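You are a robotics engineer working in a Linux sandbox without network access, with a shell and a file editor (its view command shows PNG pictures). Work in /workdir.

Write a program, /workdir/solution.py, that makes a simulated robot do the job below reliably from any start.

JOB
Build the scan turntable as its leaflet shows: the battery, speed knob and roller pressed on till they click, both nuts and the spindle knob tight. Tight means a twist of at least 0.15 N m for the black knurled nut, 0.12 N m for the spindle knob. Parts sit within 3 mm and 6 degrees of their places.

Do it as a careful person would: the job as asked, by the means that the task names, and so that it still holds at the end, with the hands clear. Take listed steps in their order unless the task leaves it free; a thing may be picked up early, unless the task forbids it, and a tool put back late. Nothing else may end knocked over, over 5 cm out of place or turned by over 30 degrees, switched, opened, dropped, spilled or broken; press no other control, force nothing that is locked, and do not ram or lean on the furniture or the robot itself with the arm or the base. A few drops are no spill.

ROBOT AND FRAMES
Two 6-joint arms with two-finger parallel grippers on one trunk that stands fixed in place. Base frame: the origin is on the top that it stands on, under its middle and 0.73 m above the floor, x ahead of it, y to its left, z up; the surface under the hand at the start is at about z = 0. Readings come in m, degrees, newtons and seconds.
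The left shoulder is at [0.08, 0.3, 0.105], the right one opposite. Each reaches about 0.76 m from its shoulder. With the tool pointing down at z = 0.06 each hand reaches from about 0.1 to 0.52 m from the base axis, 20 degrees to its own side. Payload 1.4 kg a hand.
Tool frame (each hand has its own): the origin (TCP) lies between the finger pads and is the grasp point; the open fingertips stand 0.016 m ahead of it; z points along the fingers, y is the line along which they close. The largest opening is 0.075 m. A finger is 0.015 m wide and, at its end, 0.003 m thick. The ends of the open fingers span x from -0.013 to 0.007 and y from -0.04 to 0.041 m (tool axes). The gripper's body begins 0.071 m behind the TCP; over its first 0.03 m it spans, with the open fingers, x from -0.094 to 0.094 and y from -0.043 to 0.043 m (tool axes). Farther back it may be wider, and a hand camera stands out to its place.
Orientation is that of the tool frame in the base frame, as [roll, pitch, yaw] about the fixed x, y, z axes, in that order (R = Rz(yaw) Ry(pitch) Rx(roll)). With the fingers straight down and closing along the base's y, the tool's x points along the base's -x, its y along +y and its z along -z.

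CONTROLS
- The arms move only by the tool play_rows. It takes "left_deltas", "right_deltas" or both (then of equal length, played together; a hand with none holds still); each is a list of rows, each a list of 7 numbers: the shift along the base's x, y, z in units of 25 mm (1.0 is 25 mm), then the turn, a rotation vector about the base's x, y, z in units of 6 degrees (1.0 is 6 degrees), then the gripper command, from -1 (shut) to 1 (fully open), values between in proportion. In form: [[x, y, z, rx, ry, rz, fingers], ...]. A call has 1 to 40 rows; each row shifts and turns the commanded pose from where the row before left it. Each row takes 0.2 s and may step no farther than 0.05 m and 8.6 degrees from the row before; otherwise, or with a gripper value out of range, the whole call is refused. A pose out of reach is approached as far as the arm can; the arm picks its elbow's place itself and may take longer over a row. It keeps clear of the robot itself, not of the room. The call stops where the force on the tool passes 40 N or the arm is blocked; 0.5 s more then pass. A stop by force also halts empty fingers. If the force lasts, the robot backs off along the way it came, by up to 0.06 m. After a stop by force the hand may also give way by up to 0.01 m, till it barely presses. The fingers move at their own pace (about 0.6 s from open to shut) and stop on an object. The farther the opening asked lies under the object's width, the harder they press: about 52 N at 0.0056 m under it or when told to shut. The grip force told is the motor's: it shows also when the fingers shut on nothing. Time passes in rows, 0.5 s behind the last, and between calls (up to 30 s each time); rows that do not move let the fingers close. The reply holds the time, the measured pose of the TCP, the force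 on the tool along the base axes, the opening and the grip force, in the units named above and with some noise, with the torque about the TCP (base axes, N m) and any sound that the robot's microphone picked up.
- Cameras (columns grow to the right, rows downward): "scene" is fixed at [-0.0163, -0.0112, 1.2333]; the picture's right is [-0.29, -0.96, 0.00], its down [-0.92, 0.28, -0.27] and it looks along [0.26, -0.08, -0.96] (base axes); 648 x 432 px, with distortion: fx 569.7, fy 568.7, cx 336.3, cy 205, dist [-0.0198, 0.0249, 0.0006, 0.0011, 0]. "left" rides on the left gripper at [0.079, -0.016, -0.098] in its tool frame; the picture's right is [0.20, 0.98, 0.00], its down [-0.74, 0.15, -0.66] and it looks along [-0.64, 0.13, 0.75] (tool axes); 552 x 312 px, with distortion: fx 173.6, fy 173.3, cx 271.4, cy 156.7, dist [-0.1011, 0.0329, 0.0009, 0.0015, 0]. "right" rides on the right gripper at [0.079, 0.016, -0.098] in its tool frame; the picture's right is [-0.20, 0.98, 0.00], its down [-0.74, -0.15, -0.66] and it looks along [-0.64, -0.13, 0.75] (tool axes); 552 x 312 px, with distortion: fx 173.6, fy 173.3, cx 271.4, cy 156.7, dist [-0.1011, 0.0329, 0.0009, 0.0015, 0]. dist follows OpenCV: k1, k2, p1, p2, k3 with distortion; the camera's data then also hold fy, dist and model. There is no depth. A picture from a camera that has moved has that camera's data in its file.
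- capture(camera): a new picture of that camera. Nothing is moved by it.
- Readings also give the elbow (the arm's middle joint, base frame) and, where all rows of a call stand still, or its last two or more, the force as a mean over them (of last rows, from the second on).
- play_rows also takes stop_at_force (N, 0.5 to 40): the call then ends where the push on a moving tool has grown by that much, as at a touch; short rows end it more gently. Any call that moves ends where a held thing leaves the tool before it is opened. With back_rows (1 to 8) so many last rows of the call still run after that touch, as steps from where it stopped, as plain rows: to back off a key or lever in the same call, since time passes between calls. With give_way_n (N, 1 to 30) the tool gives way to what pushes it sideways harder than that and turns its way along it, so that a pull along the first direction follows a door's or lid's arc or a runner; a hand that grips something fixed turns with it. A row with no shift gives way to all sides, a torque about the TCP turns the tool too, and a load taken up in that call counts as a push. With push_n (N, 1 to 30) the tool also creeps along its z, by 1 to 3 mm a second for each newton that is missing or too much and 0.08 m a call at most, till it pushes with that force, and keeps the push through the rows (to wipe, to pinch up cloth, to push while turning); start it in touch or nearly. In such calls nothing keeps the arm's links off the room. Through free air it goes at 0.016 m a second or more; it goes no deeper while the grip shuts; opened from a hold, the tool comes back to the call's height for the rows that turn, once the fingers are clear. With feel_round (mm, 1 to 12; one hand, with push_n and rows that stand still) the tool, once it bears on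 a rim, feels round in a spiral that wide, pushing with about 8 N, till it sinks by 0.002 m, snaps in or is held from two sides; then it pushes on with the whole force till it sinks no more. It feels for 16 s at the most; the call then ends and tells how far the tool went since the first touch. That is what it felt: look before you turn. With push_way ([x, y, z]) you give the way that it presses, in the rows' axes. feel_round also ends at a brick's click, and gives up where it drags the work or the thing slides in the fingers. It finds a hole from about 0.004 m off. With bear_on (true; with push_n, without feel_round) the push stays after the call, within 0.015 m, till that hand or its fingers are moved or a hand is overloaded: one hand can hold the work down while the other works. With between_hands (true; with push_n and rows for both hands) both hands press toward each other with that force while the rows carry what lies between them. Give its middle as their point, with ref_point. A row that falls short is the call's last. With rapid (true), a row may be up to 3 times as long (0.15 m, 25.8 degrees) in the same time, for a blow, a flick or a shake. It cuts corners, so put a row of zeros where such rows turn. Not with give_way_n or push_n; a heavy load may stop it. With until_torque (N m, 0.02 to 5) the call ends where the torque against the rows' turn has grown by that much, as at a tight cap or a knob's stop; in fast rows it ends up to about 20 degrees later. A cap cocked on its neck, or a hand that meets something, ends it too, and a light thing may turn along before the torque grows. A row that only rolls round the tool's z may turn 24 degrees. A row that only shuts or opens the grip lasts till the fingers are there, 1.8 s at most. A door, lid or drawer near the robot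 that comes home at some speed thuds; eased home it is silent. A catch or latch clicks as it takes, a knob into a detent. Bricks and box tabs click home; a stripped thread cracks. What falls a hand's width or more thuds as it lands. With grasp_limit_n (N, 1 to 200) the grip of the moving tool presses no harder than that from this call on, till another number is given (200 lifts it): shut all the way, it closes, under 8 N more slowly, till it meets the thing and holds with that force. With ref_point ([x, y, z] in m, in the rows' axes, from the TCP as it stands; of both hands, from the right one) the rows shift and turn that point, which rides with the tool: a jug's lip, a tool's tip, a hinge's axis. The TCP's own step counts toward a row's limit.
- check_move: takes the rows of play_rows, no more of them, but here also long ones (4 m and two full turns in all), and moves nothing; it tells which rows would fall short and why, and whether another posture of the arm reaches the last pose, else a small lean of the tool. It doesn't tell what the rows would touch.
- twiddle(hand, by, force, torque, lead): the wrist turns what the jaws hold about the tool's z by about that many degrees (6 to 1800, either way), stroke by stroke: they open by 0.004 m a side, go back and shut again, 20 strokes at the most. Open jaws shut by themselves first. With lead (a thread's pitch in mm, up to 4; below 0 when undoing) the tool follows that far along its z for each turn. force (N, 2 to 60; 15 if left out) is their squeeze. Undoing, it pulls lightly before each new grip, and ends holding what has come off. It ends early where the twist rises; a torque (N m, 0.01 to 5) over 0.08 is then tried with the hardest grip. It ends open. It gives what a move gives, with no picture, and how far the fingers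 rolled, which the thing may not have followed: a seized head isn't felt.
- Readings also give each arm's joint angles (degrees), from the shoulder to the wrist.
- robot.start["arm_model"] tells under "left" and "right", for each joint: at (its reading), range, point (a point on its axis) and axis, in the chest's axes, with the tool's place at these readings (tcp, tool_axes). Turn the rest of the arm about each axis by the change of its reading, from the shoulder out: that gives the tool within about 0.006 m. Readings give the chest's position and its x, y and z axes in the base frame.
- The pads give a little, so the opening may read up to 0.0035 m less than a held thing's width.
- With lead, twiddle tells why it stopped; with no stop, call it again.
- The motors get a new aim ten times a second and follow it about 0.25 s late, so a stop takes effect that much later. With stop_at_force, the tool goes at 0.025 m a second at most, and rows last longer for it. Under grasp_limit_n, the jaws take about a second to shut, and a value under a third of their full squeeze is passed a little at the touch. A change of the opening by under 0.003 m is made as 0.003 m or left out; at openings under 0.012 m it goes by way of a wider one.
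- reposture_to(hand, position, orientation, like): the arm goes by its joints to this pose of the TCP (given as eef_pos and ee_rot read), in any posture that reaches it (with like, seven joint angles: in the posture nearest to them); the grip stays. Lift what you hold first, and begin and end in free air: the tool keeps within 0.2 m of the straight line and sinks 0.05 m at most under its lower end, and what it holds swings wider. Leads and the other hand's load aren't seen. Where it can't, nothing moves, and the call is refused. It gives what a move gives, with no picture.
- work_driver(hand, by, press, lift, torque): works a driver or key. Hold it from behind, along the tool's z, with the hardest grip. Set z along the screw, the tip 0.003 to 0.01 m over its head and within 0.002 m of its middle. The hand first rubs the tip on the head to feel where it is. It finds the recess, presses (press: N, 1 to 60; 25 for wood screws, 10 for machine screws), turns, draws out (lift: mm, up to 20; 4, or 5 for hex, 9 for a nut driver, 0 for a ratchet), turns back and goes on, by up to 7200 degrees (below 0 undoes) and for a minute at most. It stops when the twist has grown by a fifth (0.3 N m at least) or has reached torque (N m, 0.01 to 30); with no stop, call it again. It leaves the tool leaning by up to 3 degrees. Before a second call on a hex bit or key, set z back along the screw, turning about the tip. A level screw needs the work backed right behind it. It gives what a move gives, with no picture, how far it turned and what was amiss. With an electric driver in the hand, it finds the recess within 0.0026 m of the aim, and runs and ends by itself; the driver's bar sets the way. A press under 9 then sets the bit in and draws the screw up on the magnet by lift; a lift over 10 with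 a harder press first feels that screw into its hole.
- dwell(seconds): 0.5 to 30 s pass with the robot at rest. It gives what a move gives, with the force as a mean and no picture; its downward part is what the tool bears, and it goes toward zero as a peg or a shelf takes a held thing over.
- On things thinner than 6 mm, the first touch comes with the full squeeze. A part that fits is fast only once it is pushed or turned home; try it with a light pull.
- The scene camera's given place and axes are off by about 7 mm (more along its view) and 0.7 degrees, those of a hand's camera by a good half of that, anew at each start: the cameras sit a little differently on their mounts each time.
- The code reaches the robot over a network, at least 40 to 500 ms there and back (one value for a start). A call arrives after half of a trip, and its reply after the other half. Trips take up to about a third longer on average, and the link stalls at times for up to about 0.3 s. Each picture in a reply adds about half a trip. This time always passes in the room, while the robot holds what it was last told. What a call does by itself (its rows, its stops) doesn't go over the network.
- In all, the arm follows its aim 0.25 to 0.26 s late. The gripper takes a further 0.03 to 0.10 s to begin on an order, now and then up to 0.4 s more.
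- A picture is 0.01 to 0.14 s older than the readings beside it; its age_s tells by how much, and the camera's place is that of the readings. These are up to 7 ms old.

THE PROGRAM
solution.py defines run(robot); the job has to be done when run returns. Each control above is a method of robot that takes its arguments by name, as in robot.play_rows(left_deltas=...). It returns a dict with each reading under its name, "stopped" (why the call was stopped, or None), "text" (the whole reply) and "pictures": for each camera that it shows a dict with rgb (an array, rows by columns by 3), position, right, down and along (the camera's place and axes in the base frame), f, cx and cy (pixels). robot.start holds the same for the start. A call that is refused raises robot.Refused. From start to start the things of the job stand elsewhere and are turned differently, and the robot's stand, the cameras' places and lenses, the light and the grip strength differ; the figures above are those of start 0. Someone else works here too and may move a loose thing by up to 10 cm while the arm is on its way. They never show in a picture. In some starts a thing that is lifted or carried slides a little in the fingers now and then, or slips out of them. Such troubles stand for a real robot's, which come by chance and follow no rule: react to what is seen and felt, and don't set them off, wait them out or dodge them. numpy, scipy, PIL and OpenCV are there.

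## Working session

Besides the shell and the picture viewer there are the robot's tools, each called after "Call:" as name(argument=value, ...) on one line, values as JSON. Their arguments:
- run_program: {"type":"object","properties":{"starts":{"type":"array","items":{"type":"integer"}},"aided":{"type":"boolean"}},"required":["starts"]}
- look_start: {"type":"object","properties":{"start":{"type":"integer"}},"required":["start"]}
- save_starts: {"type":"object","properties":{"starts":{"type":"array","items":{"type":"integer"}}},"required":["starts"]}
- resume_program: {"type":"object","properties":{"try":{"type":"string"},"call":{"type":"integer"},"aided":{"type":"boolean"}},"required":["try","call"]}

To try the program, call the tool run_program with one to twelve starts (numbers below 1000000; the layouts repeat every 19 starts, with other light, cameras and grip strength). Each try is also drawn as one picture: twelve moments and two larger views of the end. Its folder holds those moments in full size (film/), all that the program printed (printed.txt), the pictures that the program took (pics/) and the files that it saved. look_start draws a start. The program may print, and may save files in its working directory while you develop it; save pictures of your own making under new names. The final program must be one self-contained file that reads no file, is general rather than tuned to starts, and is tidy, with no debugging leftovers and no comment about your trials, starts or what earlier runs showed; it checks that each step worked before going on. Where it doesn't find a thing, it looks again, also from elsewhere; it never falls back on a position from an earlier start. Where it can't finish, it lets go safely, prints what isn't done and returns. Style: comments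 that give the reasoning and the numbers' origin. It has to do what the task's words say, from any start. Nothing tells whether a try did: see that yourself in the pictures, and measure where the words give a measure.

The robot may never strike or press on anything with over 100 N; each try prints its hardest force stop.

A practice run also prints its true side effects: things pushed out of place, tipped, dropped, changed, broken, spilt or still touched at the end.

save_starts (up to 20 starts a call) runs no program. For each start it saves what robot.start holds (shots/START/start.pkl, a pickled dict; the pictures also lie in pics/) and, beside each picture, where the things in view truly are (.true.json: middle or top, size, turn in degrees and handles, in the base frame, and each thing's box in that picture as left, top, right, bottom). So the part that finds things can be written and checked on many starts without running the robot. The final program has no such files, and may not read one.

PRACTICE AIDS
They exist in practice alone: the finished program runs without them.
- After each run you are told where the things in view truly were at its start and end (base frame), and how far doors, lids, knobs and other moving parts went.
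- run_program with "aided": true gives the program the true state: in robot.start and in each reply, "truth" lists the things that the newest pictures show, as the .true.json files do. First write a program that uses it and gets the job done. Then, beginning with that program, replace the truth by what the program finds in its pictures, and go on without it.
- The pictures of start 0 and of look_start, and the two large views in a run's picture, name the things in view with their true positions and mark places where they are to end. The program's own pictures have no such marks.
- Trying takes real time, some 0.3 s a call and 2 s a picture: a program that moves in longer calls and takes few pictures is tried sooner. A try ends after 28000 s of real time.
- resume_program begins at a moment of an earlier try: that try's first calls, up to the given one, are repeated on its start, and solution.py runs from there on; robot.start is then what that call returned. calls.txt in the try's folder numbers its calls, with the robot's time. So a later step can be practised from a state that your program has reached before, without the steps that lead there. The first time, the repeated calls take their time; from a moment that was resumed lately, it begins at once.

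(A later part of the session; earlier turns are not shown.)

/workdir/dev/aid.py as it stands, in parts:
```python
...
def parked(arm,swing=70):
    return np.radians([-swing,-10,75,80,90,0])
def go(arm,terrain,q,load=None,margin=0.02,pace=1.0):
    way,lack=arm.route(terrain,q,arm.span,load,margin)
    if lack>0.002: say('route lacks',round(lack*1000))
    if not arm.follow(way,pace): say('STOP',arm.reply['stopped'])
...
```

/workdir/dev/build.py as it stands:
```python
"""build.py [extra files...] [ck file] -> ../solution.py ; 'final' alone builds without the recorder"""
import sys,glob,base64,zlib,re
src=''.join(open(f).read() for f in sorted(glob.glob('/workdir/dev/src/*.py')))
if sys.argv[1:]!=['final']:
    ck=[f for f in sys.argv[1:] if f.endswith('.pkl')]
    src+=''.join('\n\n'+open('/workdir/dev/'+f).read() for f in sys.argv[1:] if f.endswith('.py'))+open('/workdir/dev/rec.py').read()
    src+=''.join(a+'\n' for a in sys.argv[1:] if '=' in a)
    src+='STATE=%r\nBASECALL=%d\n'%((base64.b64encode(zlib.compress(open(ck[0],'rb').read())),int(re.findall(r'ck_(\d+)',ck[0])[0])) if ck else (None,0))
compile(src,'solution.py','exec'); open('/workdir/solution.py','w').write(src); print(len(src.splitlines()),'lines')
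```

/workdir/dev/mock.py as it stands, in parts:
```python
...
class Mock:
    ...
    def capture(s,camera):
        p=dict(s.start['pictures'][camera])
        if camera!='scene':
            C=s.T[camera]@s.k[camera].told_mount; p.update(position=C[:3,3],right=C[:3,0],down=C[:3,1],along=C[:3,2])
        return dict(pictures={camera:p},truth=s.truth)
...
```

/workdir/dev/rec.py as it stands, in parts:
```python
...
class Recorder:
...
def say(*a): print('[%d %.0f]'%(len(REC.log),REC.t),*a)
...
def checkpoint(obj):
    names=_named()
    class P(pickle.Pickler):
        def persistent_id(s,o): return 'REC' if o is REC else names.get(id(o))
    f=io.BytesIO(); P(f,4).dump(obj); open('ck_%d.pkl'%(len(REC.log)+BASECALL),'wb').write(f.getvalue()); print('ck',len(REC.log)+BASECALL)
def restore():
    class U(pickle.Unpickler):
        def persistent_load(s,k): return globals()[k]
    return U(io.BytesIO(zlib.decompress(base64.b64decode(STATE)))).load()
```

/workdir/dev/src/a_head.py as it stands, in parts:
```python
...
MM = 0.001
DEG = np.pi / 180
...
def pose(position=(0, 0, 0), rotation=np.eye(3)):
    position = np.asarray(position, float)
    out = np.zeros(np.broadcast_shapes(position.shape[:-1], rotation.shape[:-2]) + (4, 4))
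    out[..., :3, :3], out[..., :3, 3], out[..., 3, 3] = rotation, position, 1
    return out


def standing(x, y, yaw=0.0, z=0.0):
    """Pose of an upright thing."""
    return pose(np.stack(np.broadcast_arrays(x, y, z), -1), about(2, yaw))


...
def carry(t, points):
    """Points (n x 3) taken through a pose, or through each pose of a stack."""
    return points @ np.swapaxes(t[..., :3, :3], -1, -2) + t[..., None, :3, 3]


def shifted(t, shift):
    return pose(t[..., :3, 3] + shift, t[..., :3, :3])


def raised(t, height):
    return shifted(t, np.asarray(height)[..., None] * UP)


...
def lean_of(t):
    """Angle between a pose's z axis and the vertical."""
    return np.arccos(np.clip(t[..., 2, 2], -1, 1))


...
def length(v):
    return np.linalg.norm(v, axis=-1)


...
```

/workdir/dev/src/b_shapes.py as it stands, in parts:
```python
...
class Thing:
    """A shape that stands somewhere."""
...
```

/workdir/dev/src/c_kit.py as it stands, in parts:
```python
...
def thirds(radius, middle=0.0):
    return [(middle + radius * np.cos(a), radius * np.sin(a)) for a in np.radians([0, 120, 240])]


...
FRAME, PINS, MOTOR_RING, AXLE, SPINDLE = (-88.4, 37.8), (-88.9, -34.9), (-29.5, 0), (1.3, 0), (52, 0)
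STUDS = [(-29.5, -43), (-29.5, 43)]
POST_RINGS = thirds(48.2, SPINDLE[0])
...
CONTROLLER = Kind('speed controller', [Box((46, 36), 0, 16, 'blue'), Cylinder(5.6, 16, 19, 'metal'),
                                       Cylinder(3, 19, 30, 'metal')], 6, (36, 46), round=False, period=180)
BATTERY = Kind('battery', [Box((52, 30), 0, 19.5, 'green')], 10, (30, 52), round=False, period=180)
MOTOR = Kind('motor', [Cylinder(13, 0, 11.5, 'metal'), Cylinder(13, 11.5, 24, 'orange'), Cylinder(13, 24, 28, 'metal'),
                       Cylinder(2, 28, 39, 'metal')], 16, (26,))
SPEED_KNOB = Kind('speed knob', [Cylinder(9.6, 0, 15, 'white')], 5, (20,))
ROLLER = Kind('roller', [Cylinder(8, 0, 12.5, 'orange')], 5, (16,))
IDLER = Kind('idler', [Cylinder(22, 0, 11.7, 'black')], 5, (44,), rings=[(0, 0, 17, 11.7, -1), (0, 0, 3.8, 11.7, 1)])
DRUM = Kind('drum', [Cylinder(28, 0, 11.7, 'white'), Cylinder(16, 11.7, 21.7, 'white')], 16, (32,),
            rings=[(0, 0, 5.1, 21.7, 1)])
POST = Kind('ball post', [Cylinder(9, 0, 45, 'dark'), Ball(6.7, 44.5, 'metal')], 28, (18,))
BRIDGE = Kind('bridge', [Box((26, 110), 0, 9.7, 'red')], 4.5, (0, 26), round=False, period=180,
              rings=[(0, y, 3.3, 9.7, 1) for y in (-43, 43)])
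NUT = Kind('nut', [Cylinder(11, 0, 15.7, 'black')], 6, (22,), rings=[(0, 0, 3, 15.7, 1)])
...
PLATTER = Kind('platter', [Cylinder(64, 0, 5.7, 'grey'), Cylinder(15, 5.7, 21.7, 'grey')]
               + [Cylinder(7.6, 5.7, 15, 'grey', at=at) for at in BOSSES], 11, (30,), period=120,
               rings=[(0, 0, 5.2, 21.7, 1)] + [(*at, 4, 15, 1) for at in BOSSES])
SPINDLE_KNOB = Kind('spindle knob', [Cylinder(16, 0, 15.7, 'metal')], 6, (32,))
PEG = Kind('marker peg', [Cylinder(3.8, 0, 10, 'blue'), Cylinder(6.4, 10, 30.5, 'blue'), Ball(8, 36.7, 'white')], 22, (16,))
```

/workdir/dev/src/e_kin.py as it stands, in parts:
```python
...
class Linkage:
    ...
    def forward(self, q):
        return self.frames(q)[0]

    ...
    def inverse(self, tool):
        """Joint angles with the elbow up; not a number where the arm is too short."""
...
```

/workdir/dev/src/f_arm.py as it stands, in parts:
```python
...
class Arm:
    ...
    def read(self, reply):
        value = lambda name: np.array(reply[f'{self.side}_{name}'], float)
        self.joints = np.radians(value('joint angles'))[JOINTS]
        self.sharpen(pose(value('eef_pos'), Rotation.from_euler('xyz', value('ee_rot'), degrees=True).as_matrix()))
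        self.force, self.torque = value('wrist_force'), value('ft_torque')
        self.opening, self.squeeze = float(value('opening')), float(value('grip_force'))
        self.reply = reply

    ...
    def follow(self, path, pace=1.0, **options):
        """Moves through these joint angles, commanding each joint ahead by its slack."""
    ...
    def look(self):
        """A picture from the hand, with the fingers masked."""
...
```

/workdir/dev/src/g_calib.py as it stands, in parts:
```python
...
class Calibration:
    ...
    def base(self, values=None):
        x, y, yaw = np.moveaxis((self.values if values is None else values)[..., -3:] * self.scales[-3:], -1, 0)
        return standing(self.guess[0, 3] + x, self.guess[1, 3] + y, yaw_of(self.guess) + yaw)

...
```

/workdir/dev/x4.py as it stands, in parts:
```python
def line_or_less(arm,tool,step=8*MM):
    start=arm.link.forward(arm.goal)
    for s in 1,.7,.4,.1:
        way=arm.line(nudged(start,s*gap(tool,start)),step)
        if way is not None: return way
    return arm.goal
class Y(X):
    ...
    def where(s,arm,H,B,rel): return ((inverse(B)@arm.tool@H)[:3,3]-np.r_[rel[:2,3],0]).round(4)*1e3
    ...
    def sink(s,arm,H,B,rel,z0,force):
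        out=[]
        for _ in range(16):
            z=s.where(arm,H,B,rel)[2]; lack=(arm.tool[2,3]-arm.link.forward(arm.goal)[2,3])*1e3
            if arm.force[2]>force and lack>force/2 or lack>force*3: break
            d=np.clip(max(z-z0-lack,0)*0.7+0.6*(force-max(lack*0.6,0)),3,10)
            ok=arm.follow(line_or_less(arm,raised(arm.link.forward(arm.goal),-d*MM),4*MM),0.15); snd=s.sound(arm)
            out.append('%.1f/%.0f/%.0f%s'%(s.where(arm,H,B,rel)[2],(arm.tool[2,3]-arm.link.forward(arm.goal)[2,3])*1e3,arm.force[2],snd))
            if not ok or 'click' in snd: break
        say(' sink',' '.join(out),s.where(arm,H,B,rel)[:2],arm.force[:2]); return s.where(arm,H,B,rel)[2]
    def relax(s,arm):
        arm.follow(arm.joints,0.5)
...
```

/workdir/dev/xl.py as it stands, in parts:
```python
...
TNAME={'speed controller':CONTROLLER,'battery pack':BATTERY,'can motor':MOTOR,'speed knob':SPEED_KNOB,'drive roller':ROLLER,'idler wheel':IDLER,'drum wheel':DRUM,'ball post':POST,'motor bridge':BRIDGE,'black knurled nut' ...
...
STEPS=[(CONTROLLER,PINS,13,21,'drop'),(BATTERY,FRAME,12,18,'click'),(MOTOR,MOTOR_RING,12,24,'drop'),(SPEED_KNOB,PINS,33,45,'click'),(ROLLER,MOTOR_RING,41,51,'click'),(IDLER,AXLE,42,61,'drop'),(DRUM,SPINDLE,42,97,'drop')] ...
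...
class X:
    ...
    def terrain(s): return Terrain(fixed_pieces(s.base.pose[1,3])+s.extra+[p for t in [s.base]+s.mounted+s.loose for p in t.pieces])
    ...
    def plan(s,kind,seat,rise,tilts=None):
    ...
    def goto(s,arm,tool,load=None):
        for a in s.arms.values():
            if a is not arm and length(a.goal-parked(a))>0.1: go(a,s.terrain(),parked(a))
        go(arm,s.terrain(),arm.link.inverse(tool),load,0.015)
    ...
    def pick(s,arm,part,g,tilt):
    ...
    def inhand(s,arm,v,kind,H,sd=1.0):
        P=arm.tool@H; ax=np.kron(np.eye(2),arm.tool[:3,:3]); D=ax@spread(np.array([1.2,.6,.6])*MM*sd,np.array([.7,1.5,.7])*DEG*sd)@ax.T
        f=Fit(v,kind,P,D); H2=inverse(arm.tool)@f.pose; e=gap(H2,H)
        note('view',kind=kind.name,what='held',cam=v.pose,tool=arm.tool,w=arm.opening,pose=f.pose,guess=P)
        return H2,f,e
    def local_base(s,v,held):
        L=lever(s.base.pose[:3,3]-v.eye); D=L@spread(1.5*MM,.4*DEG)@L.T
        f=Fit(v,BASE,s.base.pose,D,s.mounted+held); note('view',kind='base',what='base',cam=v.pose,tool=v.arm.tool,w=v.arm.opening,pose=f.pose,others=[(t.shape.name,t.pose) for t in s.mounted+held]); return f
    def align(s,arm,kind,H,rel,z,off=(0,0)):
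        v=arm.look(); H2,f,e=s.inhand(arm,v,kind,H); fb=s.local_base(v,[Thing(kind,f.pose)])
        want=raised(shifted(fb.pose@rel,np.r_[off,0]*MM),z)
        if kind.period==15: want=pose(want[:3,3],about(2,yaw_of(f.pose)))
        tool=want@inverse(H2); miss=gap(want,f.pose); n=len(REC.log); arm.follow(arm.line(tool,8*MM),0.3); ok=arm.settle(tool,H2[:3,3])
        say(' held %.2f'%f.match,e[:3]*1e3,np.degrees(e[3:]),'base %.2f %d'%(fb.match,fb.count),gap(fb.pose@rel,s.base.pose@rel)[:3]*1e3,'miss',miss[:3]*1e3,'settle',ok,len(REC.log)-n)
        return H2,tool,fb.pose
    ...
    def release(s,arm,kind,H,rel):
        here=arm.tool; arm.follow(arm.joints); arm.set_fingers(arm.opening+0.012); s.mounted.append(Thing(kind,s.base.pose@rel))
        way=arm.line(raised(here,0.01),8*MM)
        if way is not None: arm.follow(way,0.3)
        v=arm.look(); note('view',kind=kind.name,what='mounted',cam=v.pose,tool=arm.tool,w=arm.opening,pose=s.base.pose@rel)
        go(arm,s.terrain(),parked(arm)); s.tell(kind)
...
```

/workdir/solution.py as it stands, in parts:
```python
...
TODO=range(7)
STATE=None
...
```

```bash
cd /workdir/dev; python - <<'EOF'
s=open('xl.py').read()
i=s.index('STEPS='); j=s.index('\n',i)
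s=s[:i]+"STEPS=[(CONTROLLER,PINS,14,22,'drop'),(BATTERY,FRAME,14,19,'click'),(MOTOR,MOTOR_RING,14,25,'drop'),(SPEED_KNOB,PINS,35,45,'click'),(ROLLER,MOTOR_RING,44,53,'click'),(IDLER,AXLE,44,61,'drop'),(DRUM,SPINDLE,44,97,'drop')]+[(POST,at,14,25,'drop') for at in POST_RINGS]+[(BRIDGE,MOTOR_RING,59,77,'drop')]+[(NUT,at,69,77,'screw') for at in STUDS]+[(PLATTER,SPINDLE,66,97,'drop'),(SPINDLE_KNOB,SPINDLE,88,97,'screw')]+[(PEG,at,72,81,'drop') for at in thirds(48,52)]"+s[j:]
open('xl.py','w').write(s)
EOF
cat > x5.py <<'EOF'
class Z(Y):
    def refresh(s):
        s.robot.capture(camera='scene'); T=[t for t in s.robot.truth if t['name'] in TNAME and t['foot_top_z'][0]<0.004]
        for t in T:
            k=TNAME[t['name']]; same=[o for o in s.loose if o.shape is k]
            if not any(length(o.pose[:2,3]-t['centre'][:2])<0.015 for o in same):
                gone=[o for o in same if length(o.pose[:2,3]-t['centre'][:2])<0.11 and not any(length(o.pose[:2,3]-u['centre'][:2])<0.015 for u in T)]
                if gone: s.loose.remove(gone[0]); say('moved',k.name)
                s.loose.append(Thing(k,standing(*t['centre'][:2],np.radians(t['yaw']))))
    def bring(s,i):
        kind,xy,z0,z1,how=STEPS[i]; rise=(z1-z0+8)*MM
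        for attempt in range(2):
            s.refresh(); rel=standing(xy[0]*MM,xy[1]*MM,0,z0*MM); best=s.plan(kind,s.base.pose@rel,rise)
            if best[0]==np.inf: say('no plan',kind.name); return None
            c,arm,part,g,k,tilt=best; say(kind.name,arm.side,'cost %.1f'%c,g,k,tilt); rel=rel@standing(0,0,k*DEG)
            H=s.pick(arm,part,g,tilt)
            if arm.opening>0.005: break
            s.loose.append(part); go(arm,s.terrain(),parked(arm))
        else: return None
        s.goto(arm,raised(s.base.pose@rel,rise)@inverse(H),carry(H,kind.hull))
        return arm,kind,H,rel
    def lag(s,arm): return (arm.tool[2,3]-arm.link.forward(arm.goal)[2,3])*1e3
    def down(s,arm,d): return arm.follow(line_or_less(arm,raised(arm.link.forward(arm.goal),-d*MM),3*MM),0.15)
    def rub(s,arm,H,B,rel,ztop):
        centre=arm.link.forward(arm.goal); out=[]; centre=shifted(centre,B[:3,:3]@np.r_[-s.where(arm,H,B,rel)[:2],0]*MM*0.7)
        for n,r in enumerate((1.0,1.7,2.4,3.1,3.8,4.5)):
            for half in 0,1:
                a=(half+np.arange(1,7)/6)*np.pi+n; P=np.c_[np.cos(a),np.sin(a),0*a]*r*MM
                arm.follow(arm.link.inverse(shifted(centre,P@B[:3,:3].T))); w=s.where(arm,H,B,rel); out.append('%.1f,%.1f>%.1f,%.1f,%.1f/%.0f'%(*(P[-1,:2]*1e3),*w,arm.force[2]))
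                if w[2]<ztop-2.5: return True,out
        return False,out
    def step(s,i,trials=4):
        r=s.bring(i)
        if r is None: return
        arm,kind,H,rel=r; _,xy,z0,z1,how=STEPS[i]; rng=np.random.default_rng(i)
        if how=='screw': checkpoint((s,r)); return True
        for k in range(trials+3):
            off=rng.normal(0,1.3,2) if k<trials-1 else np.zeros(2)
            H2,tool,B=s.align(arm,kind,H,rel,(z1-z0+3)*MM,off); w0=s.where(arm,H2,B,rel); s.down(arm,10 if kind not in(DRUM,PLATTER) else 20); w=s.where(arm,H2,B,rel)
            inside=w[2]<(z1-3.5 if kind not in(DRUM,PLATTER) else 83) or kind is BATTERY and w[2]<18; say('  T',w0.round(1),'>',w.round(1),'F',arm.force[2],'IN' if inside else 'rim')
            if not inside:
                inside,out=s.rub(arm,H2,B,rel,w[2]); say('   rub',inside,' '.join(out))
            if inside and k>=trials-1: break
            arm.follow(line_or_less(arm,raised(arm.tool,(z1+5-s.where(arm,H2,B,rel)[2])*MM),4*MM),0.3); H=H2
        z=s.sink(arm,H2,B,rel,z0,5)
        if how=='click' and inside: s.sink(arm,H2,B,rel,z0,26)
        s.relax(arm)
        v=arm.look(); H3,f,e=s.inhand(arm,v,kind,H2,2); fb=s.local_base(v,[Thing(kind,f.pose)]); say(' seen',s.where(arm,H3,fb.pose,rel),'lean %.1f'%np.degrees(lean_of(f.pose)),'slid',(e[:3]*1e3).round(1),np.degrees(e[3:]).round(1))
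        s.release(arm,kind,H2,rel); checkpoint(s)
def run(robot):
    s=restore() if STATE else Z(robot)
    for i in TODO:
        if s.step(i,1 if i in(1,8,9) else 4): break
EOF
sed -i "s/or 'click' in snd/or 'snap' in snd/" x4.py
python build.py aid.py xl.py x4.py x5.py "TODO=range(12)" && python mock.py 17 | tail -3
```

```text
1249 lines
[294 0] nut right cost 0.9 105 30 12
[303 0]  hover 0.22 [-4.7 -0.1 -0.1] settle 4 low 0.11 grip 0.0 tip [-3.9 -1.9 -0.6]
wall 17 calls 305 sim 0
```

Call:
run_program(starts=[3,17], aided=true)

```text
start 3: the program ran to its end; ended at 720 s after 580 calls; force stops 0; side effects: tt nut0 is still touched; picture: runs/014_start3/film.png
truly, at the start (base frame, m): turntable base middle [0.355, -0.084, 0.048], turned -92.0 degrees; speed controller middle [0.102, -0.038, 0.016], turned -68.0 degrees; can motor middle [0.188, 0.021, 0.02], turned -149.0 degrees; idler wheel middle [0.437, 0.181, 0.006], turned 63.0 degrees; drum wheel middle [0.187, 0.217, 0.011], turned 169.0 degrees; ball post middle [0.161, -0.404, 0.026], turned 99.0 degrees; ball post middle [0.244, 0.007, 0.026], turned 56.0 degrees; ball post middle [0.228, -0.195, 0.026], turned -5.0 degrees; motor bridge middle [0.456, 0.273, 0.005], turned -48.0 degrees; scan platter middle [0.406, -0.376, 0.011], turned -87.0 degrees; marker peg middle [0.409, -0.241, 0.022], turned -24.0 degrees; marker peg middle [0.265, -0.453, 0.022], turned -73.0 degrees; battery pack middle [0.326, 0.128, 0.01], turned -161.0 degrees; speed knob middle [0.172, -0.203, 0.008], turned -141.0 degrees; drive roller middle [0.134, 0.156, 0.007], turned 87.0 degrees; black knurled nut middle [0.269, 0.074, 0.008], turned -20.0 degrees
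truly, at the end (base frame, m): turntable base middle [0.355, -0.084, 0.048], turned -92.0 degrees; speed controller middle [0.324, 0.005, 0.03], turned -92.0 degrees; can motor middle [0.355, -0.054, 0.034], turned -78.0 degrees; idler wheel middle [0.355, -0.085, 0.05], turned 28.0 degrees; drum wheel middle [0.353, -0.135, 0.055], turned 131.0 degrees; ball post middle [0.312, -0.11, 0.04], turned 148.0 degrees; ball post middle [0.395, -0.113, 0.04], turned 28.0 degrees; ball post middle [0.349, -0.191, 0.045], turned 12.0 degrees; motor bridge middle [0.355, -0.054, 0.063], turned -91.0 degrees; scan platter middle [0.406, -0.376, 0.011], turned -87.0 degrees; marker peg middle [0.409, -0.241, 0.022], turned -24.0 degrees; marker peg middle [0.265, -0.453, 0.022], turned -73.0 degrees; battery pack middle [0.395, 0.003, 0.024], turned 88.0 degrees; speed knob middle [0.324, 0.005, 0.043], turned 164.0 degrees; black knurled nut middle [0.315, -0.055, 0.089], turned 13.0 degrees; black knurled nut middle [0.359, -0.258, 0.008], turned -3.0 degrees
.2/2/2 11.4/2/1 10.9/4/4 10.9/7/8 [-2.6 -0.4] [1.5 0.9]
[490 628]  seen [ 0.7 -1.  11.3] lean 2.5 slid [ 2.1  0.1 -0.2] [-0.2  2.8  0.1]
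[492 630]  open moved [-0.3 -0.2  0.1] lift miss [-2.2 -0.9 -2.9]
[495 634]  TRUE ball post [27.59 40.99] [0.014, 0.066] 120.0 0 base [0.355, -0.084, 0.048] -92.0
[495 634]  TRUE ball post [107.14  -2.26] [0.016, 0.074] 104.0 21 base [0.355, -0.084, 0.048] -92.0
ck 495
[496 634] ball post right cost 1.7 180 240 12
[503 641]  hover 0.76 [-1.  -2.6 -1.9] settle 2 low 0.78 grip 16.6 tip [ 1.9  0.9 28. ]
[504 642] route lacks 4
[511 649]  held 0.76 [ 0.3  0.3 -0. ] [-0.6  0.4  0.1] base 0.70 [ 0.7  0.5 -0.2] settle False 5
[512 651]   T [ 0.3 -0.9 27.1] > [-1.3  0.2 19.1] F 0.4 IN
[515 654]  sink 12.4/-0/0 11.5/2/4 11.3/5/6 [-0.8  0.6] [-0.1  0.3]
[517 654]  seen [-0.2 -0.5 12.1] lean 0.3 slid [ 0.2 -0.7 -0.4] [ 0.3 -0.1 -0. ]
[519 656]  open moved [ 0.8 -0.5 -0.1] lift miss [-1.1 -0.4 -3. ]
[522 660]  TRUE ball post [ 27.48 -42.07] [0.014, 0.066] 240.0 0 base [0.355, -0.084, 0.048] -92.0
[522 660]  TRUE ball post [27.59 40.99] [0.014, 0.066] 120.0 0 base [0.355, -0.084, 0.048] -92.0
[522 660]  TRUE ball post [107.14  -2.26] [0.016, 0.074] 104.0 21 base [0.355, -0.084, 0.048] -92.0
ck 522
[523 660] bridge left cost 1.5 90 0 18
[530 668]  hover 0.82 [ 0.2  3.5 -1.3] settle 2 low 0.88 grip 24.8 tip [-0.8 -0.7  4.5]
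[538 677]  held 0.81 [ 0.5 -0.1 -0.8] [-0.   0.3  0.1] base 0.71 [ 0.4  1.7 -0.5] settle False 5
[539 678]   T [ 1.1  0.2 80.5] > [ 1.  -0.8 69.7] F 0.6 IN
[544 682]  held 0.82 [-0.   0.1  0.1] [ 0.  -0.2  0.1] base 0.72 [0.4 1.9 0.2] settle True 3
[545 683]   T [-0.2 -0.9 78.1] > [ 0.4 -0.1 69.1] F -0.3 IN
[549 686]  held 0.90 [ 0.1 -0.   0. ] [ 0.1 -0.2  0. ] base 0.74 [ 0.6  1.7 -0.2] settle True 2
[550 688]   T [ 0.1 -0.5 79. ] > [ 1.  -1.2 68.3] F 0.0 IN
[555 691]  held 0.89 [ 0.1 -0.  -0.1] [ 0.1  0.1 -0.1] base 0.74 [-1.1  0.8 -0.1] settle True 3
[556 693]   T [-0.5  0.4 81. ] > [ 0.5  0.4 72. ] F 0.6 IN
[563 699]  sink 62.1/2/1 59.4/2/1 57.5/3/0 57.2/6/2 56.8/9/2 57.2/12/3 57.2/15/4 [0.8 0.7] [ 1.8 -0.8]
[565 699]  seen [-0.3 -0.3 57.2] lean 1.6 slid [-0.  0.  0.] [ 0.4 -0.1 -0.1]
[567 702]  open moved [-0.7 -0.3  0.3] lift miss [-0.9  0.1  0. ]
[570 707]  TRUE motor bridge [-29.98  -1.05] [0.058, 0.068] 1.0 0 base [0.355, -0.084, 0.048] -92.0
ck 570
[571 707] nut right cost 1.0 60 105 12
[578 716]  hover 0.72 [ 1.   0.3 -0.9] settle 2 low 0.59 grip 20.7 tip [ 1.8 -1.9  5.1]
ck 580
wall 516 calls 580 sim 720

start 17: the program ran to its end; ended at 829 s after 562 calls; force stops 0; side effects: tt nut0 is still touched; picture: runs/014_start17/film.png
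truly, at the start (base frame, m): turntable base middle [0.411, -0.149, 0.048], turned -90.0 degrees; speed controller middle [0.308, 0.113, 0.016], turned 73.0 degrees; can motor middle [0.489, 0.072, 0.02], turned 13.0 degrees; idler wheel middle [0.239, 0.048, 0.006], turned 179.0 degrees; drum wheel middle [0.284, -0.14, 0.011], turned -24.0 degrees; ball post middle [0.514, -0.06, 0.026], turned 32.0 degrees; ball post middle [0.228, -0.448, 0.026], turned -156.0 degrees; ball post middle [0.254, -0.265, 0.026], turned -17.0 degrees; motor bridge middle [0.404, 0.17, 0.005], turned -50.0 degrees; scan platter middle [0.445, -0.401, 0.011], turned -93.0 degrees; marker peg middle [0.256, -0.21, 0.022], turned 82.0 degrees; marker peg middle [0.178, -0.167, 0.022], turned -138.0 degrees; battery pack middle [0.537, 0.204, 0.01], turned -38.0 degrees; speed knob middle [0.139, -0.24, 0.008], turned -20.0 degrees; drive roller middle [0.196, -0.265, 0.007], turned -54.0 degrees; black knurled nut middle [0.368, 0.015, 0.008], turned -48.0 degrees
truly, at the end (base frame, m): turntable base middle [0.411, -0.149, 0.048], turned -90.0 degrees; speed controller middle [0.377, -0.06, 0.03], turned 90.0 degrees; can motor middle [0.412, -0.12, 0.034], turned -18.0 degrees; idler wheel middle [0.41, -0.151, 0.05], turned 120.0 degrees; drum wheel middle [0.411, -0.201, 0.055], turned -46.0 degrees; ball post middle [0.369, -0.177, 0.04], turned -45.0 degrees; ball post middle [0.452, -0.178, 0.04], turned -16.0 degrees; ball post middle [0.41, -0.249, 0.04], turned -149.0 degrees; motor bridge middle [0.412, -0.12, 0.063], turned -90.0 degrees; scan platter middle [0.445, -0.401, 0.011], turned -93.0 degrees; marker peg middle [0.256, -0.21, 0.022], turned 82.0 degrees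; marker peg middle [0.182, -0.355, 0.022], turned 99.0 degrees; marker peg middle [0.178, -0.167, 0.022], turned -138.0 degrees; battery pack middle [0.449, -0.061, 0.024], turned -90.0 degrees; speed knob middle [0.139, -0.24, 0.008], turned -20.0 degrees; drive roller middle [0.411, -0.12, 0.05], turned 59.0 degrees
t [100.  -1.] [0.014, 0.066] -59.0 0 base [0.411, -0.149, 0.048] -90.0
ck 469
[470 701] ball post right cost 1.3 15 45 18
[479 714]  hover 0.87 [ 4.   1.4 -2.1] settle 4 low 0.93 grip 16.7 tip [-0.   0.9 32.2]
[487 725]  held 0.67 [ 0.2 -0.8 -0.6] [-0.1 -1.   0. ] base 0.69 [ 1.5 -1.2 -0.2] settle False 5
[488 726]   T [-0.3  0.3 28.2] > [-0.8  0.4 17.6] F 1.7 IN
[491 729]  sink 12.2/0/1stops so far: 1 10.5/1/4stops so far: 1 10.3/4/6stops so far: 1 [-1.1  0.4] [0.2 0. ]
[493 730]  seen [ 3.9  3.  13.6] lean 5.7 slid [-3.1 -0.9 -1.4] [ 2.2 -5.  -0.5]
[495 733]  open moved [-0.7  0.4 -0.5] lift miss [-1.2  0.  -2.6]
[498 738]  TRUE ball post [ 28. -42.] [0.014, 0.066] 45.0 0 base [0.411, -0.149, 0.048] -90.0
[498 738]  TRUE ball post [29. 41.] [0.014, 0.066] 74.0 0 base [0.411, -0.149, 0.048] -90.0
[498 738]  TRUE ball post [100.  -1.] [0.014, 0.066] -59.0 0 base [0.411, -0.149, 0.048] -90.0
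ck 498
[499 738] bridge right cost 2.8 90 0 30
[508 753]  hover 0.89 [2.8 1.9 2.9] settle 4 low 0.81 grip 24.8 tip [0.7 2.5 3.4]
[513 760]  held 0.88 [ 0.1 -0.1 -0.6] [-0.3 -0.5  0.1] base 0.73 [ 2.  -1.2 -0.3] settle True 2
[514 762]   T [ 0.5 -1.2 78.7] > [-1.4  0.4 71.6] F 0.2 IN
[518 766]  held 0.89 [ 0.2 -0.  -0.2] [-0.  0.  0.] base 0.73 [1.2 0.7 0.4] settle True 2
[519 768]   T [-0.9 -1.1 79.6] > [-1.9  0.1 75. ] F 3.8 rim
[525 780]    rub True -1.0,0.0>-2.8,1.1,76.1/0 1.0,-0.0>0.2,0.8,75.6/-0 -0.9,-1.4>-2.2,0.8,76.2/0 0.9,1.4>-0.2,1.8,75.4/-0 1.0,-2.2>0.5,0.3,75.0/0 -1.0,2.2>-0.3,0.1,72.2/-1
[529 783]  held 0.93 [ 0.3  0.1 -0.4] [-0.2  0.3  0.4] base 0.69 [1.3 0.8 1.1] settle True 2
[530 785]   T [-0.3  0.1 81.6] > [ 0.1 -0.4 72.3] F 0.0 IN
[535 790]  held 0.91 [ 0. -0.  0.] [-0.1 -0.1 -0.1] base 0.73 [1.3 0.9 1.2] settle True 3
[536 791]   T [-0.3  0.4 80.9] > [-1.   1.8 74.5] F 1.3 rim
[540 799]    rub True -1.0,0.0>-1.8,1.2,74.9/1 1.0,-0.0>0.6,1.9,73.7/1 -0.9,-1.4>-1.0,1.0,73.7/-1 0.9,1.4>2.0,0.8,71.5/-1
[545 804]  sink 63.8/4/2stops so far: 1 61.2/4/0stops so far: 1 58.6/5/2stops so far: 1 56.3/5/2stops so far: 1 55.4/7/5stops so far: 1 [1.3 2.3] [-0.4  0.5]
[547 805]  seen [-0.5  0.3 58.1] lean 0.3 slid [ 0.4  0.3 -1. ] [ 0.6  0.3 -0.4]
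[549 808]  open moved [ 0.  -0.1 -0.3] lift miss [2.7 1.2 0.8]
[552 813]  TRUE motor bridge [-29.   1.] [0.058, 0.068] 0.0 0 base [0.411, -0.149, 0.048] -90.0
ck 552
[553 813] nut right cost 1.0 135 0 12
[560 824]  hover 0.81 [ 1.   1.4 -0.8] settle 2 low 0.79 grip 20.4 tip [-0.8 -2.5  5.3]
ck 562
wall 561 calls 562 sim 829
```

```bash
cd /workdir/runs; for r in 014_start3 014_start17; do echo == $r; grep -v -E ' held |open moved|^ck|route lacks' $r/printed.txt | sed -E 's/stops so far: [0-9]+//g; s/ base \[.*//; s/  +/ /g; s/^\[([0-9]+) [0-9]+\]/\1/; s/-?[0-9.]+,-?[0-9.]+>//g' | awk '/TRUE/{if(seen[$3$4$5]++)next}1' | head -n 92 | cut -c1-250; done
```

```text
== 014_start3
37
38 speed controller right cost 1.7 90 0 12
43 hover 0.87 [-1.1 1.9 0.2] settle 0 low 0.90 grip 45.1 tip [-0.2 -1.2 6.1]
52 T [-0.5 0.3 24.8] > [-1.8 1.8 22.1] F 5.9 rim
64 rub False -2.4,1.4,22.4/8 -1.1,2.9,23.1/2 -2.6,0.9,22.6/3 -1.1,2.8,22.3/3 -1.1,2.6,22.9/4 -2.2,1.4,22.1/3 -1.1,2.7,22.3/5 -3.1,0.9,22.8/1 -1.1,2.6,22.4/3 -3.6,0.4,22.8/4 -2.4,1.1,22.3/3 -2.1,1.1,23.0/3
70 T [-0.9 0.9 24.7] > [ 0.1 0.3 16.4] F 0.7 IN
74 T [-1.1 -1.1 23. ] > [-1.7 -2.4 21.2] F 7.0 rim
77 rub True -1.5,-2.2,21.2/6 0.6,1.0,21.2/1 -0.8,-0.5,15.1/0
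82 T [-0.5 0.6 27. ] > [-1.8 1.1 21.5] F 4.2 rim
88 rub True -2.0,0.8,21.6/3 -0.7,2.6,22.4/1 -2.7,0.7,22.4/2 1.1,1.6,20.4/-0 0.2,0.9,21.5/1 0.1,1.3,17.6/-2
92 sink 16.7/5/0 15.4/6/-0 13.6/8/4 13.3/10/6 [-0.6 1.2] [0.8 0.6]
94 seen [-0.3 0.4 14.7] lean 1.1 slid [-0.3 0. 0.1] [-0.1 -0.3 -0.1]
99 TRUE speed controller [-88.83 -35.12] [0.014, 0.045] 0.0 0
100 battery left cost 0.5 180 180 12
107 hover 0.83 [ 1.1 0.9 -3.2] settle 2 low 0.85 grip 28.9 tip [-0.7 0.3 11.2]
114 T [-0.9 -0.3 20.4] > [-1.3 0.5 14.6] F 3.2 IN
115 sink 13.4/4/8 [-0.7 -0.1] [ 1.9 -1.3]
119 sink 13.2/14/9 13.0/24/12 12.2/30/15 10.7/33/17heard: snap [0.1 0.5] [1.1 0.8]
121 seen [-1.2 0.6 13.9] lean 1.6 slid [ 2. 0.1 -2.2] [ 0.1 1. -0.9]
126 TRUE battery pack [-88.34 36.94] [0.014, 0.034] 180.0 0
127 motor right cost 1.6 180 15 12
134 hover 0.59 [0.9 1.7 0. ] settle 2 low 0.64 grip 24.4 tip [ 0.4 1.5 13.4]
143 T [ 1.3 -1.1 26.2] > [ 0.6 -1. 19.7] F 1.3 IN
148 T [ 3.9 -0.3 29.6] > [ 4.8 -0.9 23.4] F 4.0 rim
151 rub True 1.3,-2.1,23.1/-1 2.0,0.4,22.6/1 -1.0,-1.4,20.5/-0
158 T [-2.3 2.8 28.3] > [-1.7 0.8 21.9] F 4.1 rim
164 rub True -1.6,0.9,22.2/0 0.1,2.4,21.8/3 -0.5,-1.0,20.4/0 2.0,0.8,19.4/-0 1.8,-0.1,19.6/-0 0.6,-0.4,18.9/-1
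169 T [-0.5 0. 28.1] > [ 0.1 0. 20. ] F 2.0 IN
175 sink 13.9/1/1 13.0/3/-1 11.7/5/2 11.2/7/3 11.2/10/4 11.0/13/6 [0.5 0.1] [0.1 0.3]
177 seen [-1.9 -0.2 12.6] lean 3.6 slid [-1.1 -0.3 0.6] [ 1.1 -2.9 -0.3]
182 TRUE can motor [-29.98 -1.05] [0.014, 0.053] 14.0 0
183 speed knob right cost 1.1 240 255 12
188 hover 0.67 [-0.8 0.2 -1.1] settle 0 low 0.59 grip 18.5 tip [ 0.1 -1.5 6.2]
195 T [ 3.4 2.7 47.2] > [ 2.6 2.1 45.1] F 5.3 rim
199 rub True 1.0,1.1,45.1/8 2.3,2.9,45.9/2 -1.1,-0.4,45.2/2 2.6,1.7,39.6/-0
204 T [ 0.8 0.1 48.1] > [-0.3 1.1 43.6] F 5.6 rim
216 rub False -2.2,-0.1,43.6/2 -0.6,1.6,44.4/2 -2.5,-0.1,44.4/4 -0.9,1.5,43.5/1 -1.3,1.1,44.6/3 -1.6,0.5,43.7/3 -0.8,0.8,43.9/4 -1.8,-0.3,44.1/1 0.1,1.6,43.6/1 -2.0,-0.4,44.4/3 -0.7,1.2,43.4/2 -1.6,0.3,44.8/2
224 T [ 1.1 -0.8 48. ] > [-0.7 -0.5 43.5] F 5.0 rim
226 rub True -1.2,-1.0,43.5/2 1.8,-0.3,39.4/1
232 T [-0. -0.9 47.9] > [-1.2 1.1 44.1] F 3.1 rim
241 rub True -3.1,0.8,44.4/-1 -1.1,2.0,44.9/0 -1.8,-0.5,44.7/0 0.5,1.7,43.7/-1 -0.4,0.2,44.5/0 -2.5,-1.0,44.1/-1 -1.0,0.8,43.9/3 -1.2,0.2,44.6/-0 2.7,0.3,41.5/-1
245 sink 40.1/6/1 37.4/6/1 36.0/8/3 35.8/11/6 [1.9 0.4] [-0.2 0.1]
248 sink 34.9/20/9 32.8/26/13 31.7/31/16heard: snap [0.3 0.9] [-2.9 -2.4]
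250 seen [ 1.7 0.4 35.7] lean 4.1 slid [0.2 0.3 0.2] [-0.7 5. 0.3]
255 TRUE speed knob [-87.86 -34.09] [0.035, 0.05] 256.0 0
256 roller right cost 1.0 0 165 12
262 hover 0.97 [-0.3 3.6 -0.8] settle 1 low 0.91 grip 14.8 tip [-0.8 1.9 4.3]
267 T [ 0.8 -0.8 55.6] > [-0.2 -1. 48.6] F 5.6 IN
275 T [-1.8 2.4 56.5] > [-3.1 4.6 48.7] F 1.4 IN
283 T [-0.1 -0.1 57.4] > [ 1. -2.2 48.3] F 0.3 IN
288 T [-0.5 -0.1 55.9] > [ 0.1 -0.2 47.5] F 3.4 IN
290 sink 47.3/5/3 46.9/8/6 [-0.8 0.5] [-0.7 0.1]
300 sink 39.6/10/6 38.5/19/12 37.1/26/16 36.0/31/18 35.8/35/20 35.6/38/21 35.4/41/23 35.2/44/24 35.0/47/25 34.4/49/26 [-5. 1.5] [-5.3 -4.6]
302 seen [-2.6 1.2 40.2] lean 3.3 slid [ 0.5 0.2 -0.2] [-0. 1.4 0. ]
307 TRUE drive roller [-29.98 -1.05] [0.044, 0.057] 163.0 0
308 idler left cost 1.3 255 120 18
314 hover 0.96 [ 0.7 0.5 -0.9] settle 1 low 0.91 grip 42.5 tip [-0. 0.2 5.2]
323 T [ 2.7 0.6 63.8] > [ 3.8 0.5 60.7] F 2.7 rim
326 rub True 2.4,1.6,60.4/2 3.3,-1.0,60.0/-1 0.4,-1.4,55.9/0
334 T [-0.8 -0.1 62.2] > [-0.7 -0. 50.3] F 1.0 IN
340 T [ 0. 1.6 65.3] > [ 0.9 2.6 60.5] F 2.1 rim
341 rub True -1.6,1.7,55.2/-0
348 T [ 0.2 0.4 65.7] > [ 0.7 0.5 59.6] F 2.1 rim
351 rub True 0.2,2.3,60.5/3 1.4,-0.7,58.4/-1 0.9,-1.2,56.9/1
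356 sink 44.5/-1/-0 42.7/1/1 42.6/4/4 42.2/7/4 42.2/10/6 [ 1.3 -1.3] [ 1.6 -1.9]
358 seen [ 1.8 0.5 47.7] lean 1.3 slid [ 0. -0. -0.1] [ 0.2 0. -0. ]
363 TRUE idler wheel [ 1.03 -0.96] [0.044, 0.056] 120.0 0
364 drum right cost 1.3 270 225 18
371 hover 0.79 [-0. 2.1 4.2] settle 2 low 0.76 grip 30.7 tip [ 2.2 0.7 15. ]
380 T [ -3.2 2.4 101.2] > [-4.3 4.1 94.4] F 10.0 rim
392 rub False -4.8,3.5,94.9/4 -3.4,4.5,94.1/4 -5.0,3.7,94.9/6 -3.2,5.2,94.3/5 -3.4,4.7,94.8/5 -4.1,4.7,94.3/5 -3.3,5.2,94.6/4 -4.9,4.3,94.7/4 -3.1,5.6,94.3/5 -5.2,4.3,94.8/6 -4.7,5.2,94.2/4 -3.7,5.3,95.3/5
398 T [ -0.2 -4. 100.7] > [-2.2 -1. 80.4] F 0.5 IN
402 T [ -1.9 1.3 100.3] > [-0.2 -0.2 83.2] F 1.1 rim
408 rub True -0.7,-0.2,81.3/-1 0.8,0.8,80.8/-1 -0.7,-0.7,81.3/1 0.8,0.9,81.2/-2 1.0,0.1,82.9/-0 -0.2,0.4,80.0/-1
414 T [ 1. -0.2 98.8] > [ 1.1 0.6 80. ] F -0.2 IN
421 sink 71.5/2/1 64.1/4/2 57.1/7/3 53.9/9/4 50.7/8/4 48.9/9/5 46.9/11/5 [0.4 1.2] [ 0. -0.2]
423 seen [ 0.3 -0.2 48.6] lean 1.6 slid [ 0.1 0.1 -0.7] [ 0.2 -0.6 -0.1]
428 TRUE drum wheel [51.04 -0.22] [0.044, 0.066] 223.0 0
429 ball post right cost 1.2 60 120 12
434 hover 0.92 [ 0.7 1.8 -2.2] settle 0 low 0.91 grip 16.3 tip [-1. -0.1 31.5]
439 T [-0.7 0.1 27.2] > [ 0. -0.1 18. ] F 1.0 IN
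443 T [ 1.7 0.3 29.6] > [ 1.6 -0.4 21.8] F 0.8 rim
447 rub True -0.9,-1.3,20.4/0 1.8,0.0,19.5/-1 -0.6,-2.0,20.0/1 2.4,-0.2,18.7/-0
454 T [ 1.5 -1.5 27.5] > [ 1.2 0.2 20.5] F 1.5 IN
459 T [ 0.2 -0.2 27.4] > [-0.3 -0.5 20.1] F 5.1 IN
460 sink 19.4/6/8 [-0.1 -0.5] [-0.5 -1.6]
462 seen [-1.7 0.6 21.9] lean 2.5 slid [-1.7 -0.1 -0.2] [-0.4 -2.4 0.2]
467 TRUE ball post [107.14 -2.26] [0.016, 0.073] 105.0 22
468 ball post right cost 1.4 15 120 12
475 hover 0.89 [ 1.1 2.6 -2. ] settle 2 low 0.85 grip 16.6 tip [-0.6 -1.3 28.2]
483 T [-0.6 0.2 27.5] > [-0.8 -0.5 21.7] F -0.1 rim
484 rub True -2.4,-0.4,19.0/-0
== 014_start17
37
38 speed controller right cost 0.8 0 180 12
45 hover 0.90 [1.6 1.8 1.5] settle 2 low 0.86 grip 35.4 tip [-0.7 0.4 2.9]
52 T [ 0.7 0.4 26.4] > [ 1.4 -0.1 21.3] F 4.8 rim
58 rub True -0.5,-0.8,22.2/1 1.3,0.8,21.2/2 -2.0,0.6,21.5/2 0.2,2.1,20.5/1 -0.4,1.6,21.4/0 -1.0,1.7,18.7/-1
63 T [-0.2 1.2 26.9] > [-0.4 1.4 19.6] F 2.7 rim
66 rub True -0.3,1.6,19.3/1 1.5,3.1,17.1/-0 -0.6,2.0,15.8/1
71 T [-0.9 -1.5 24.7] > [-1.5 -1.3 21. ] F 6.5 rim
80 rub True -1.3,-1.4,21.5/3 0.4,0.0,21.1/4 -1.6,-1.2,21.8/4 0.8,-0.1,21.1/2 -0.4,-0.1,21.6/3 -1.1,-1.0,21.0/1 0.7,-0.2,20.8/1 -2.2,0.0,21.8/2 2.1,2.9,14.9/-1
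86 T [-0.1 0.3 24.9] > [-0.6 0.7 18.1] F 0.9 IN
90 sink 15.9/4/1 13.8/5/2 13.6/8/5 13.4/10/6 [-0.7 0.7] [ 1.8 -0.1]
92 seen [-0.6 0.2 15.4] lean 0.4 slid [ 0.1 0.2 -0.2] [-0.7 0.4 -0.2]
97 TRUE speed controller [-89. -34.] [0.014, 0.045] 180.0 0
98 battery left cost 1.4 0 0 24
105 hover 0.90 [ 2.2 -1.9 -2.3] settle 2 low 0.92 grip 29.2 tip [ 1.2 -0.2 9.9]
114 T [-0.5 -0.2 18.5] > [ 0. -0.5 14.4] F 2.0 IN
118 sink 14.3/5/3 14.0/8/4 14.0/11/5 13.7/14/6 [ 0.1 -0. ] [ 2.5 -1.9]
126 sink 13.0/23/7 12.5/30/9 12.1/34/11 11.5/37/11 11.5/40/14 11.2/43/13 10.3/45/16 9.0/46/16heard: snap [ 2.3 -1.3] [-1.6 2.9]
128 seen [ 3. 0.1 12.6] lean 0.7 slid [-0.6 -0.1 0.6] [2. 2.7 0.1]
133 TRUE battery pack [-88. 38.] [0.014, 0.034] 0.0 0
134 motor left cost 2.3 300 75 24
140 hover 0.68 [ 0.1 -0.7 -0.6] settle 1 low 0.70 grip 24.5 tip [ 1.6 0.1 16.8]
149 T [-0.6 -0.4 19.6] > [-0.7 -0.8 13. ] F 1.0 IN
154 T [ 3.3 -0.7 28.3] > [ 3.7 1.8 25.4] F 3.9 rim
159 rub True 2.9,2.5,24.9/3 3.8,1.0,23.9/-1 4.2,-0.6,24.9/2 3.1,0.9,24.6/2 2.4,-3.8,17.8/-3
167 T [-2.2 1.7 23.6] > [-1.7 2. 14.3] F -0.4 IN
173 T [-0.4 -0.4 27.9] > [ 0.1 -0.3 14.6] F -0.7 IN
179 sink 13.6/1/2 13.4/4/3 13.4/7/3 13.1/10/2 13.3/13/4 12.6/15/6 [ 1. -0.5] [ 1.3 -3. ]
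181 seen [ 2.6 1. 11.5] lean 1.9 slid [-1.7 0.1 2.3] [ 0.6 -0.8 -0.3]
186 TRUE can motor [-30. 0.] [0.014, 0.053] 74.0 0
187 speed knob right cost 1.9 15 120 6
188 STOP None
193 hover 0.94 [ 0.6 -2.8 -0.4] settle 1 low 0.95 grip 0.0 tip [ 5.8 5.9 29.9]
196 speed knob right cost 2.5 0 225 0
197 STOP stopped in row 12 (right hand): the arm was blocked (arm near the robot's body); the commanded pose is now the measured one
202 hover 0.96 [-0.6 0.6 0.3] settle 1 low 0.99 grip 0.0 tip [14.4 3.8 25.3]
205 roller right cost 1.1 0 150 12
211 hover 0.93 [-0.4 -1.1 -1. ] settle 1 low 0.98 grip 15.0 tip [ 0.3 -0.2 6.6]
216 T [ 0.6 -1.4 55.2] > [-0.4 0.2 51.1] F 6.6 rim
224 rub True -2.3,-0.7,51.9/3 -0.1,0.4,51.1/1 -2.5,-0.4,52.0/3 0.1,0.7,51.4/3 -0.1,0.8,51.9/2 -1.1,1.0,51.2/1 2.4,1.8,50.1/2 -1.5,1.0,46.6/2
231 T [-1.5 2.7 56.4] > [-1.7 2.5 50.1] F 4.0 rim
238 rub True -2.1,2.6,51.1/3 0.3,3.3,50.1/2 -2.3,2.3,51.0/2 0.1,3.3,50.4/0 0.1,3.3,51.1/2 0.1,2.4,48.8/-0 1.9,0.9,45.1/-0
243 T [-0.2 -2.4 54.3] > [-0.7 -2.6 49.8] F 3.8 rim
251 rub True -1.5,-2.9,50.2/1 -0.1,-1.9,49.9/2 -2.4,-2.9,50.5/1 0.2,-1.7,49.8/0 0.5,-1.5,50.5/3 -1.0,-0.8,49.9/0 1.9,0.4,48.7/0 -1.9,0.8,47.0/1
256 T [-0.1 0.5 56.7] > [ 0.4 0.3 49.3] F 1.5 IN
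261 sink 49.2/6/1 48.7/9/4 42.8/6/1 41.7/8/4 41.3/10/5 [-0.1 1.9] [ 0.2 -0.8]
270 sink 39.7/19/10 38.7/27/13 37.1/31/17 36.5/35/19 36.7/38/21 36.4/41/22 36.0/43/22 35.6/46/24 35.3/49/26 [-0.9 3.4] [-7.1 -4. ]
272 seen [-1.2 1.8 41.3] lean 2.0 slid [0.2 0.1 0.2] [-0.1 3.1 0. ]
277 TRUE drive roller [-29. 0.] [0.044, 0.057] 149.0 0
278 idler right cost 0.8 315 210 12
286 hover 0.97 [-0.1 3. 0.5] settle 3 low 0.94 grip 42.5 tip [0.5 0.4 3.4]
292 T [ 1.6 -0.7 63.7] > [ 0.8 0.4 59.8] F 3.3 rim
294 rub True -1.5,1.3,58.7/-0 0.2,2.1,56.9/0
302 T [ 0.3 -0.2 64. ] > [ 1.1 -0.4 61.1] F 7.0 rim
305 rub True -0.4,-0.9,61.5/3 1.5,-0.2,60.4/3 -2.6,1.0,57.5/0
309 T [ 0.3 1. 63.1] > [ 0.8 2.2 57.9] F 3.4 rim
313 rub True -1.5,1.7,58.4/2 1.0,2.8,58.0/1 -1.1,1.5,55.4/0 1.4,2.0,53.4/-1
318 T [ 0.4 -0.2 62.1] > [-0.4 2.1 54.9] F -0.3 IN
321 sink 45.4/1/2 42.3/1/2 42.0/4/5 [-2.1 1.4] [2.3 1. ]
323 seen [-1.1 0.1 42.5] lean 0.8 slid [-0.1 0.1 -0.1] [-0.3 -0.4 0. ]
328 TRUE idler wheel [ 2. -1.] [0.044, 0.056] 210.0 0
329 drum right cost 1.0 90 45 12
335 hover 0.07 [5.3 6.3 0.4] settle 1 low 0.09 grip 0.0 tip [-0.7 -0.3 14.7]
338 moved drum
338 drum right cost 1.0 90 45 12
345 hover 0.78 [ 0.6 1.2 -0.3] settle 2 low 0.82 grip 30.9 tip [-1.2 0.2 16.1]
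354 T [ -2.8 2.2 101. ] > [-1.3 1.1 82.8] F 0.3 IN
359 T [ 1. -3.7 100.5] > [ 1.3 -4.9 95.1] F 9.0 rim
371 rub False 1.2,-4.8,95.1/6 2.9,-4.1,94.5/6 1.0,-4.7,94.9/7 3.2,-3.8,94.2/6 2.8,-3.9,95.0/8 1.1,-3.8,94.2/5 3.2,-3.7,94.3/6 0.6,-3.8,95.1/8 2.6,-3.3,94.1/8 1.4,-3.4,94.9/7 0.9,-3.2,94.3/6 2.0,-2.7,95.2/7
375 T [ -2.4 1.9 100.9] > [-1.3 0.7 83.3] F 0.2 rim
382 rub True -1.3,0.8,82.9/2 1.2,1.8,81.7/-1 -1.2,-0.1,81.9/1 1.4,1.5,81.3/-1 1.4,0.5,81.9/-0 -0.3,1.1,81.5/-0 2.1,0.7,80.3/-1
390 T [ 1.4 -0. 99.7] > [-0.8 1. 81.3] F 0.6 IN
397 sink 71.7/2/1 62.0/2/-0 51.2/1/-0 46.3/3/0 43.1/3/2 42.5/5/5 42.2/8/8 [-1. 1.6] [ 1.5 -0.1]
399 seen [ 0.2 -0.3 44. ] lean 0.9 slid [ 0.3 -0.1 -0.6] [ 0.3 0.1 -0.1]
404 TRUE drum wheel [52. 0.] [0.044, 0.066] 44.0 0
405 ball post right cost 1.0 60 300 6
410 hover 0.97 [ 2.1 -0.3 -1.9] settle 0 low 0.88 grip 16.3 tip [-0.7 -0.1 30.9]
416 T [-0.7 -0.2 27. ] > [ 0. 0.4 19.5] F 1.2 IN
420 T [ 0.8 0.4 26.7] > [-0. 1.2 20.1] F 1.6 IN
427 T [ 1.1 -0.3 28.5] > [ 1.2 -0.4 20.1] F 0.1 IN
431 T [ 0. -0.4 27.2] > [ 0.2 0.5 19.7] F 0.2 IN
435 sink 15.0/2/1 11.6/2/1 10.5/4/3 10.3/7/7 [-0.6 0.8] [ 1.9 -0.7]
437 seen [ 1.8 -1.4 11.5] lean 1.1 slid [ 0.8 -0.8 0.2] [ 0.3 1.1 -0. ]
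442 TRUE ball post [100. -1.] [0.014, 0.066] -59.0 0
443 ball post right cost 1.3 30 75 6
449 hover 0.91 [ 0.2 -3.4 -1.8] settle 1 low 0.88 grip 16.7 tip [-0.9 -1.8 29.1]
454 T [ 0.2 -0.4 28.1] > [-0.3 0. 23. ] F 3.4 rim
458 rub True -0.3,-0.3,23.0/1 1.9,0.1,21.8/-1 -1.2,2.0,21.6/2 2.7,3.0,18.9/-1
462 sink 17.1/5/-0 12.6/3/1 10.5/4/0 10.0/6/6 [3.1 3.5] [1.6 1. ]
464 seen [-1.2 1.5 11.3] lean 2.2 slid [0.8 1.8 0.2] [-2.2 1.3 0.3]
469 TRUE ball post [29. 41.] [0.014, 0.066] 74.0 0
470 ball post right cost 1.3 15 45 18
```

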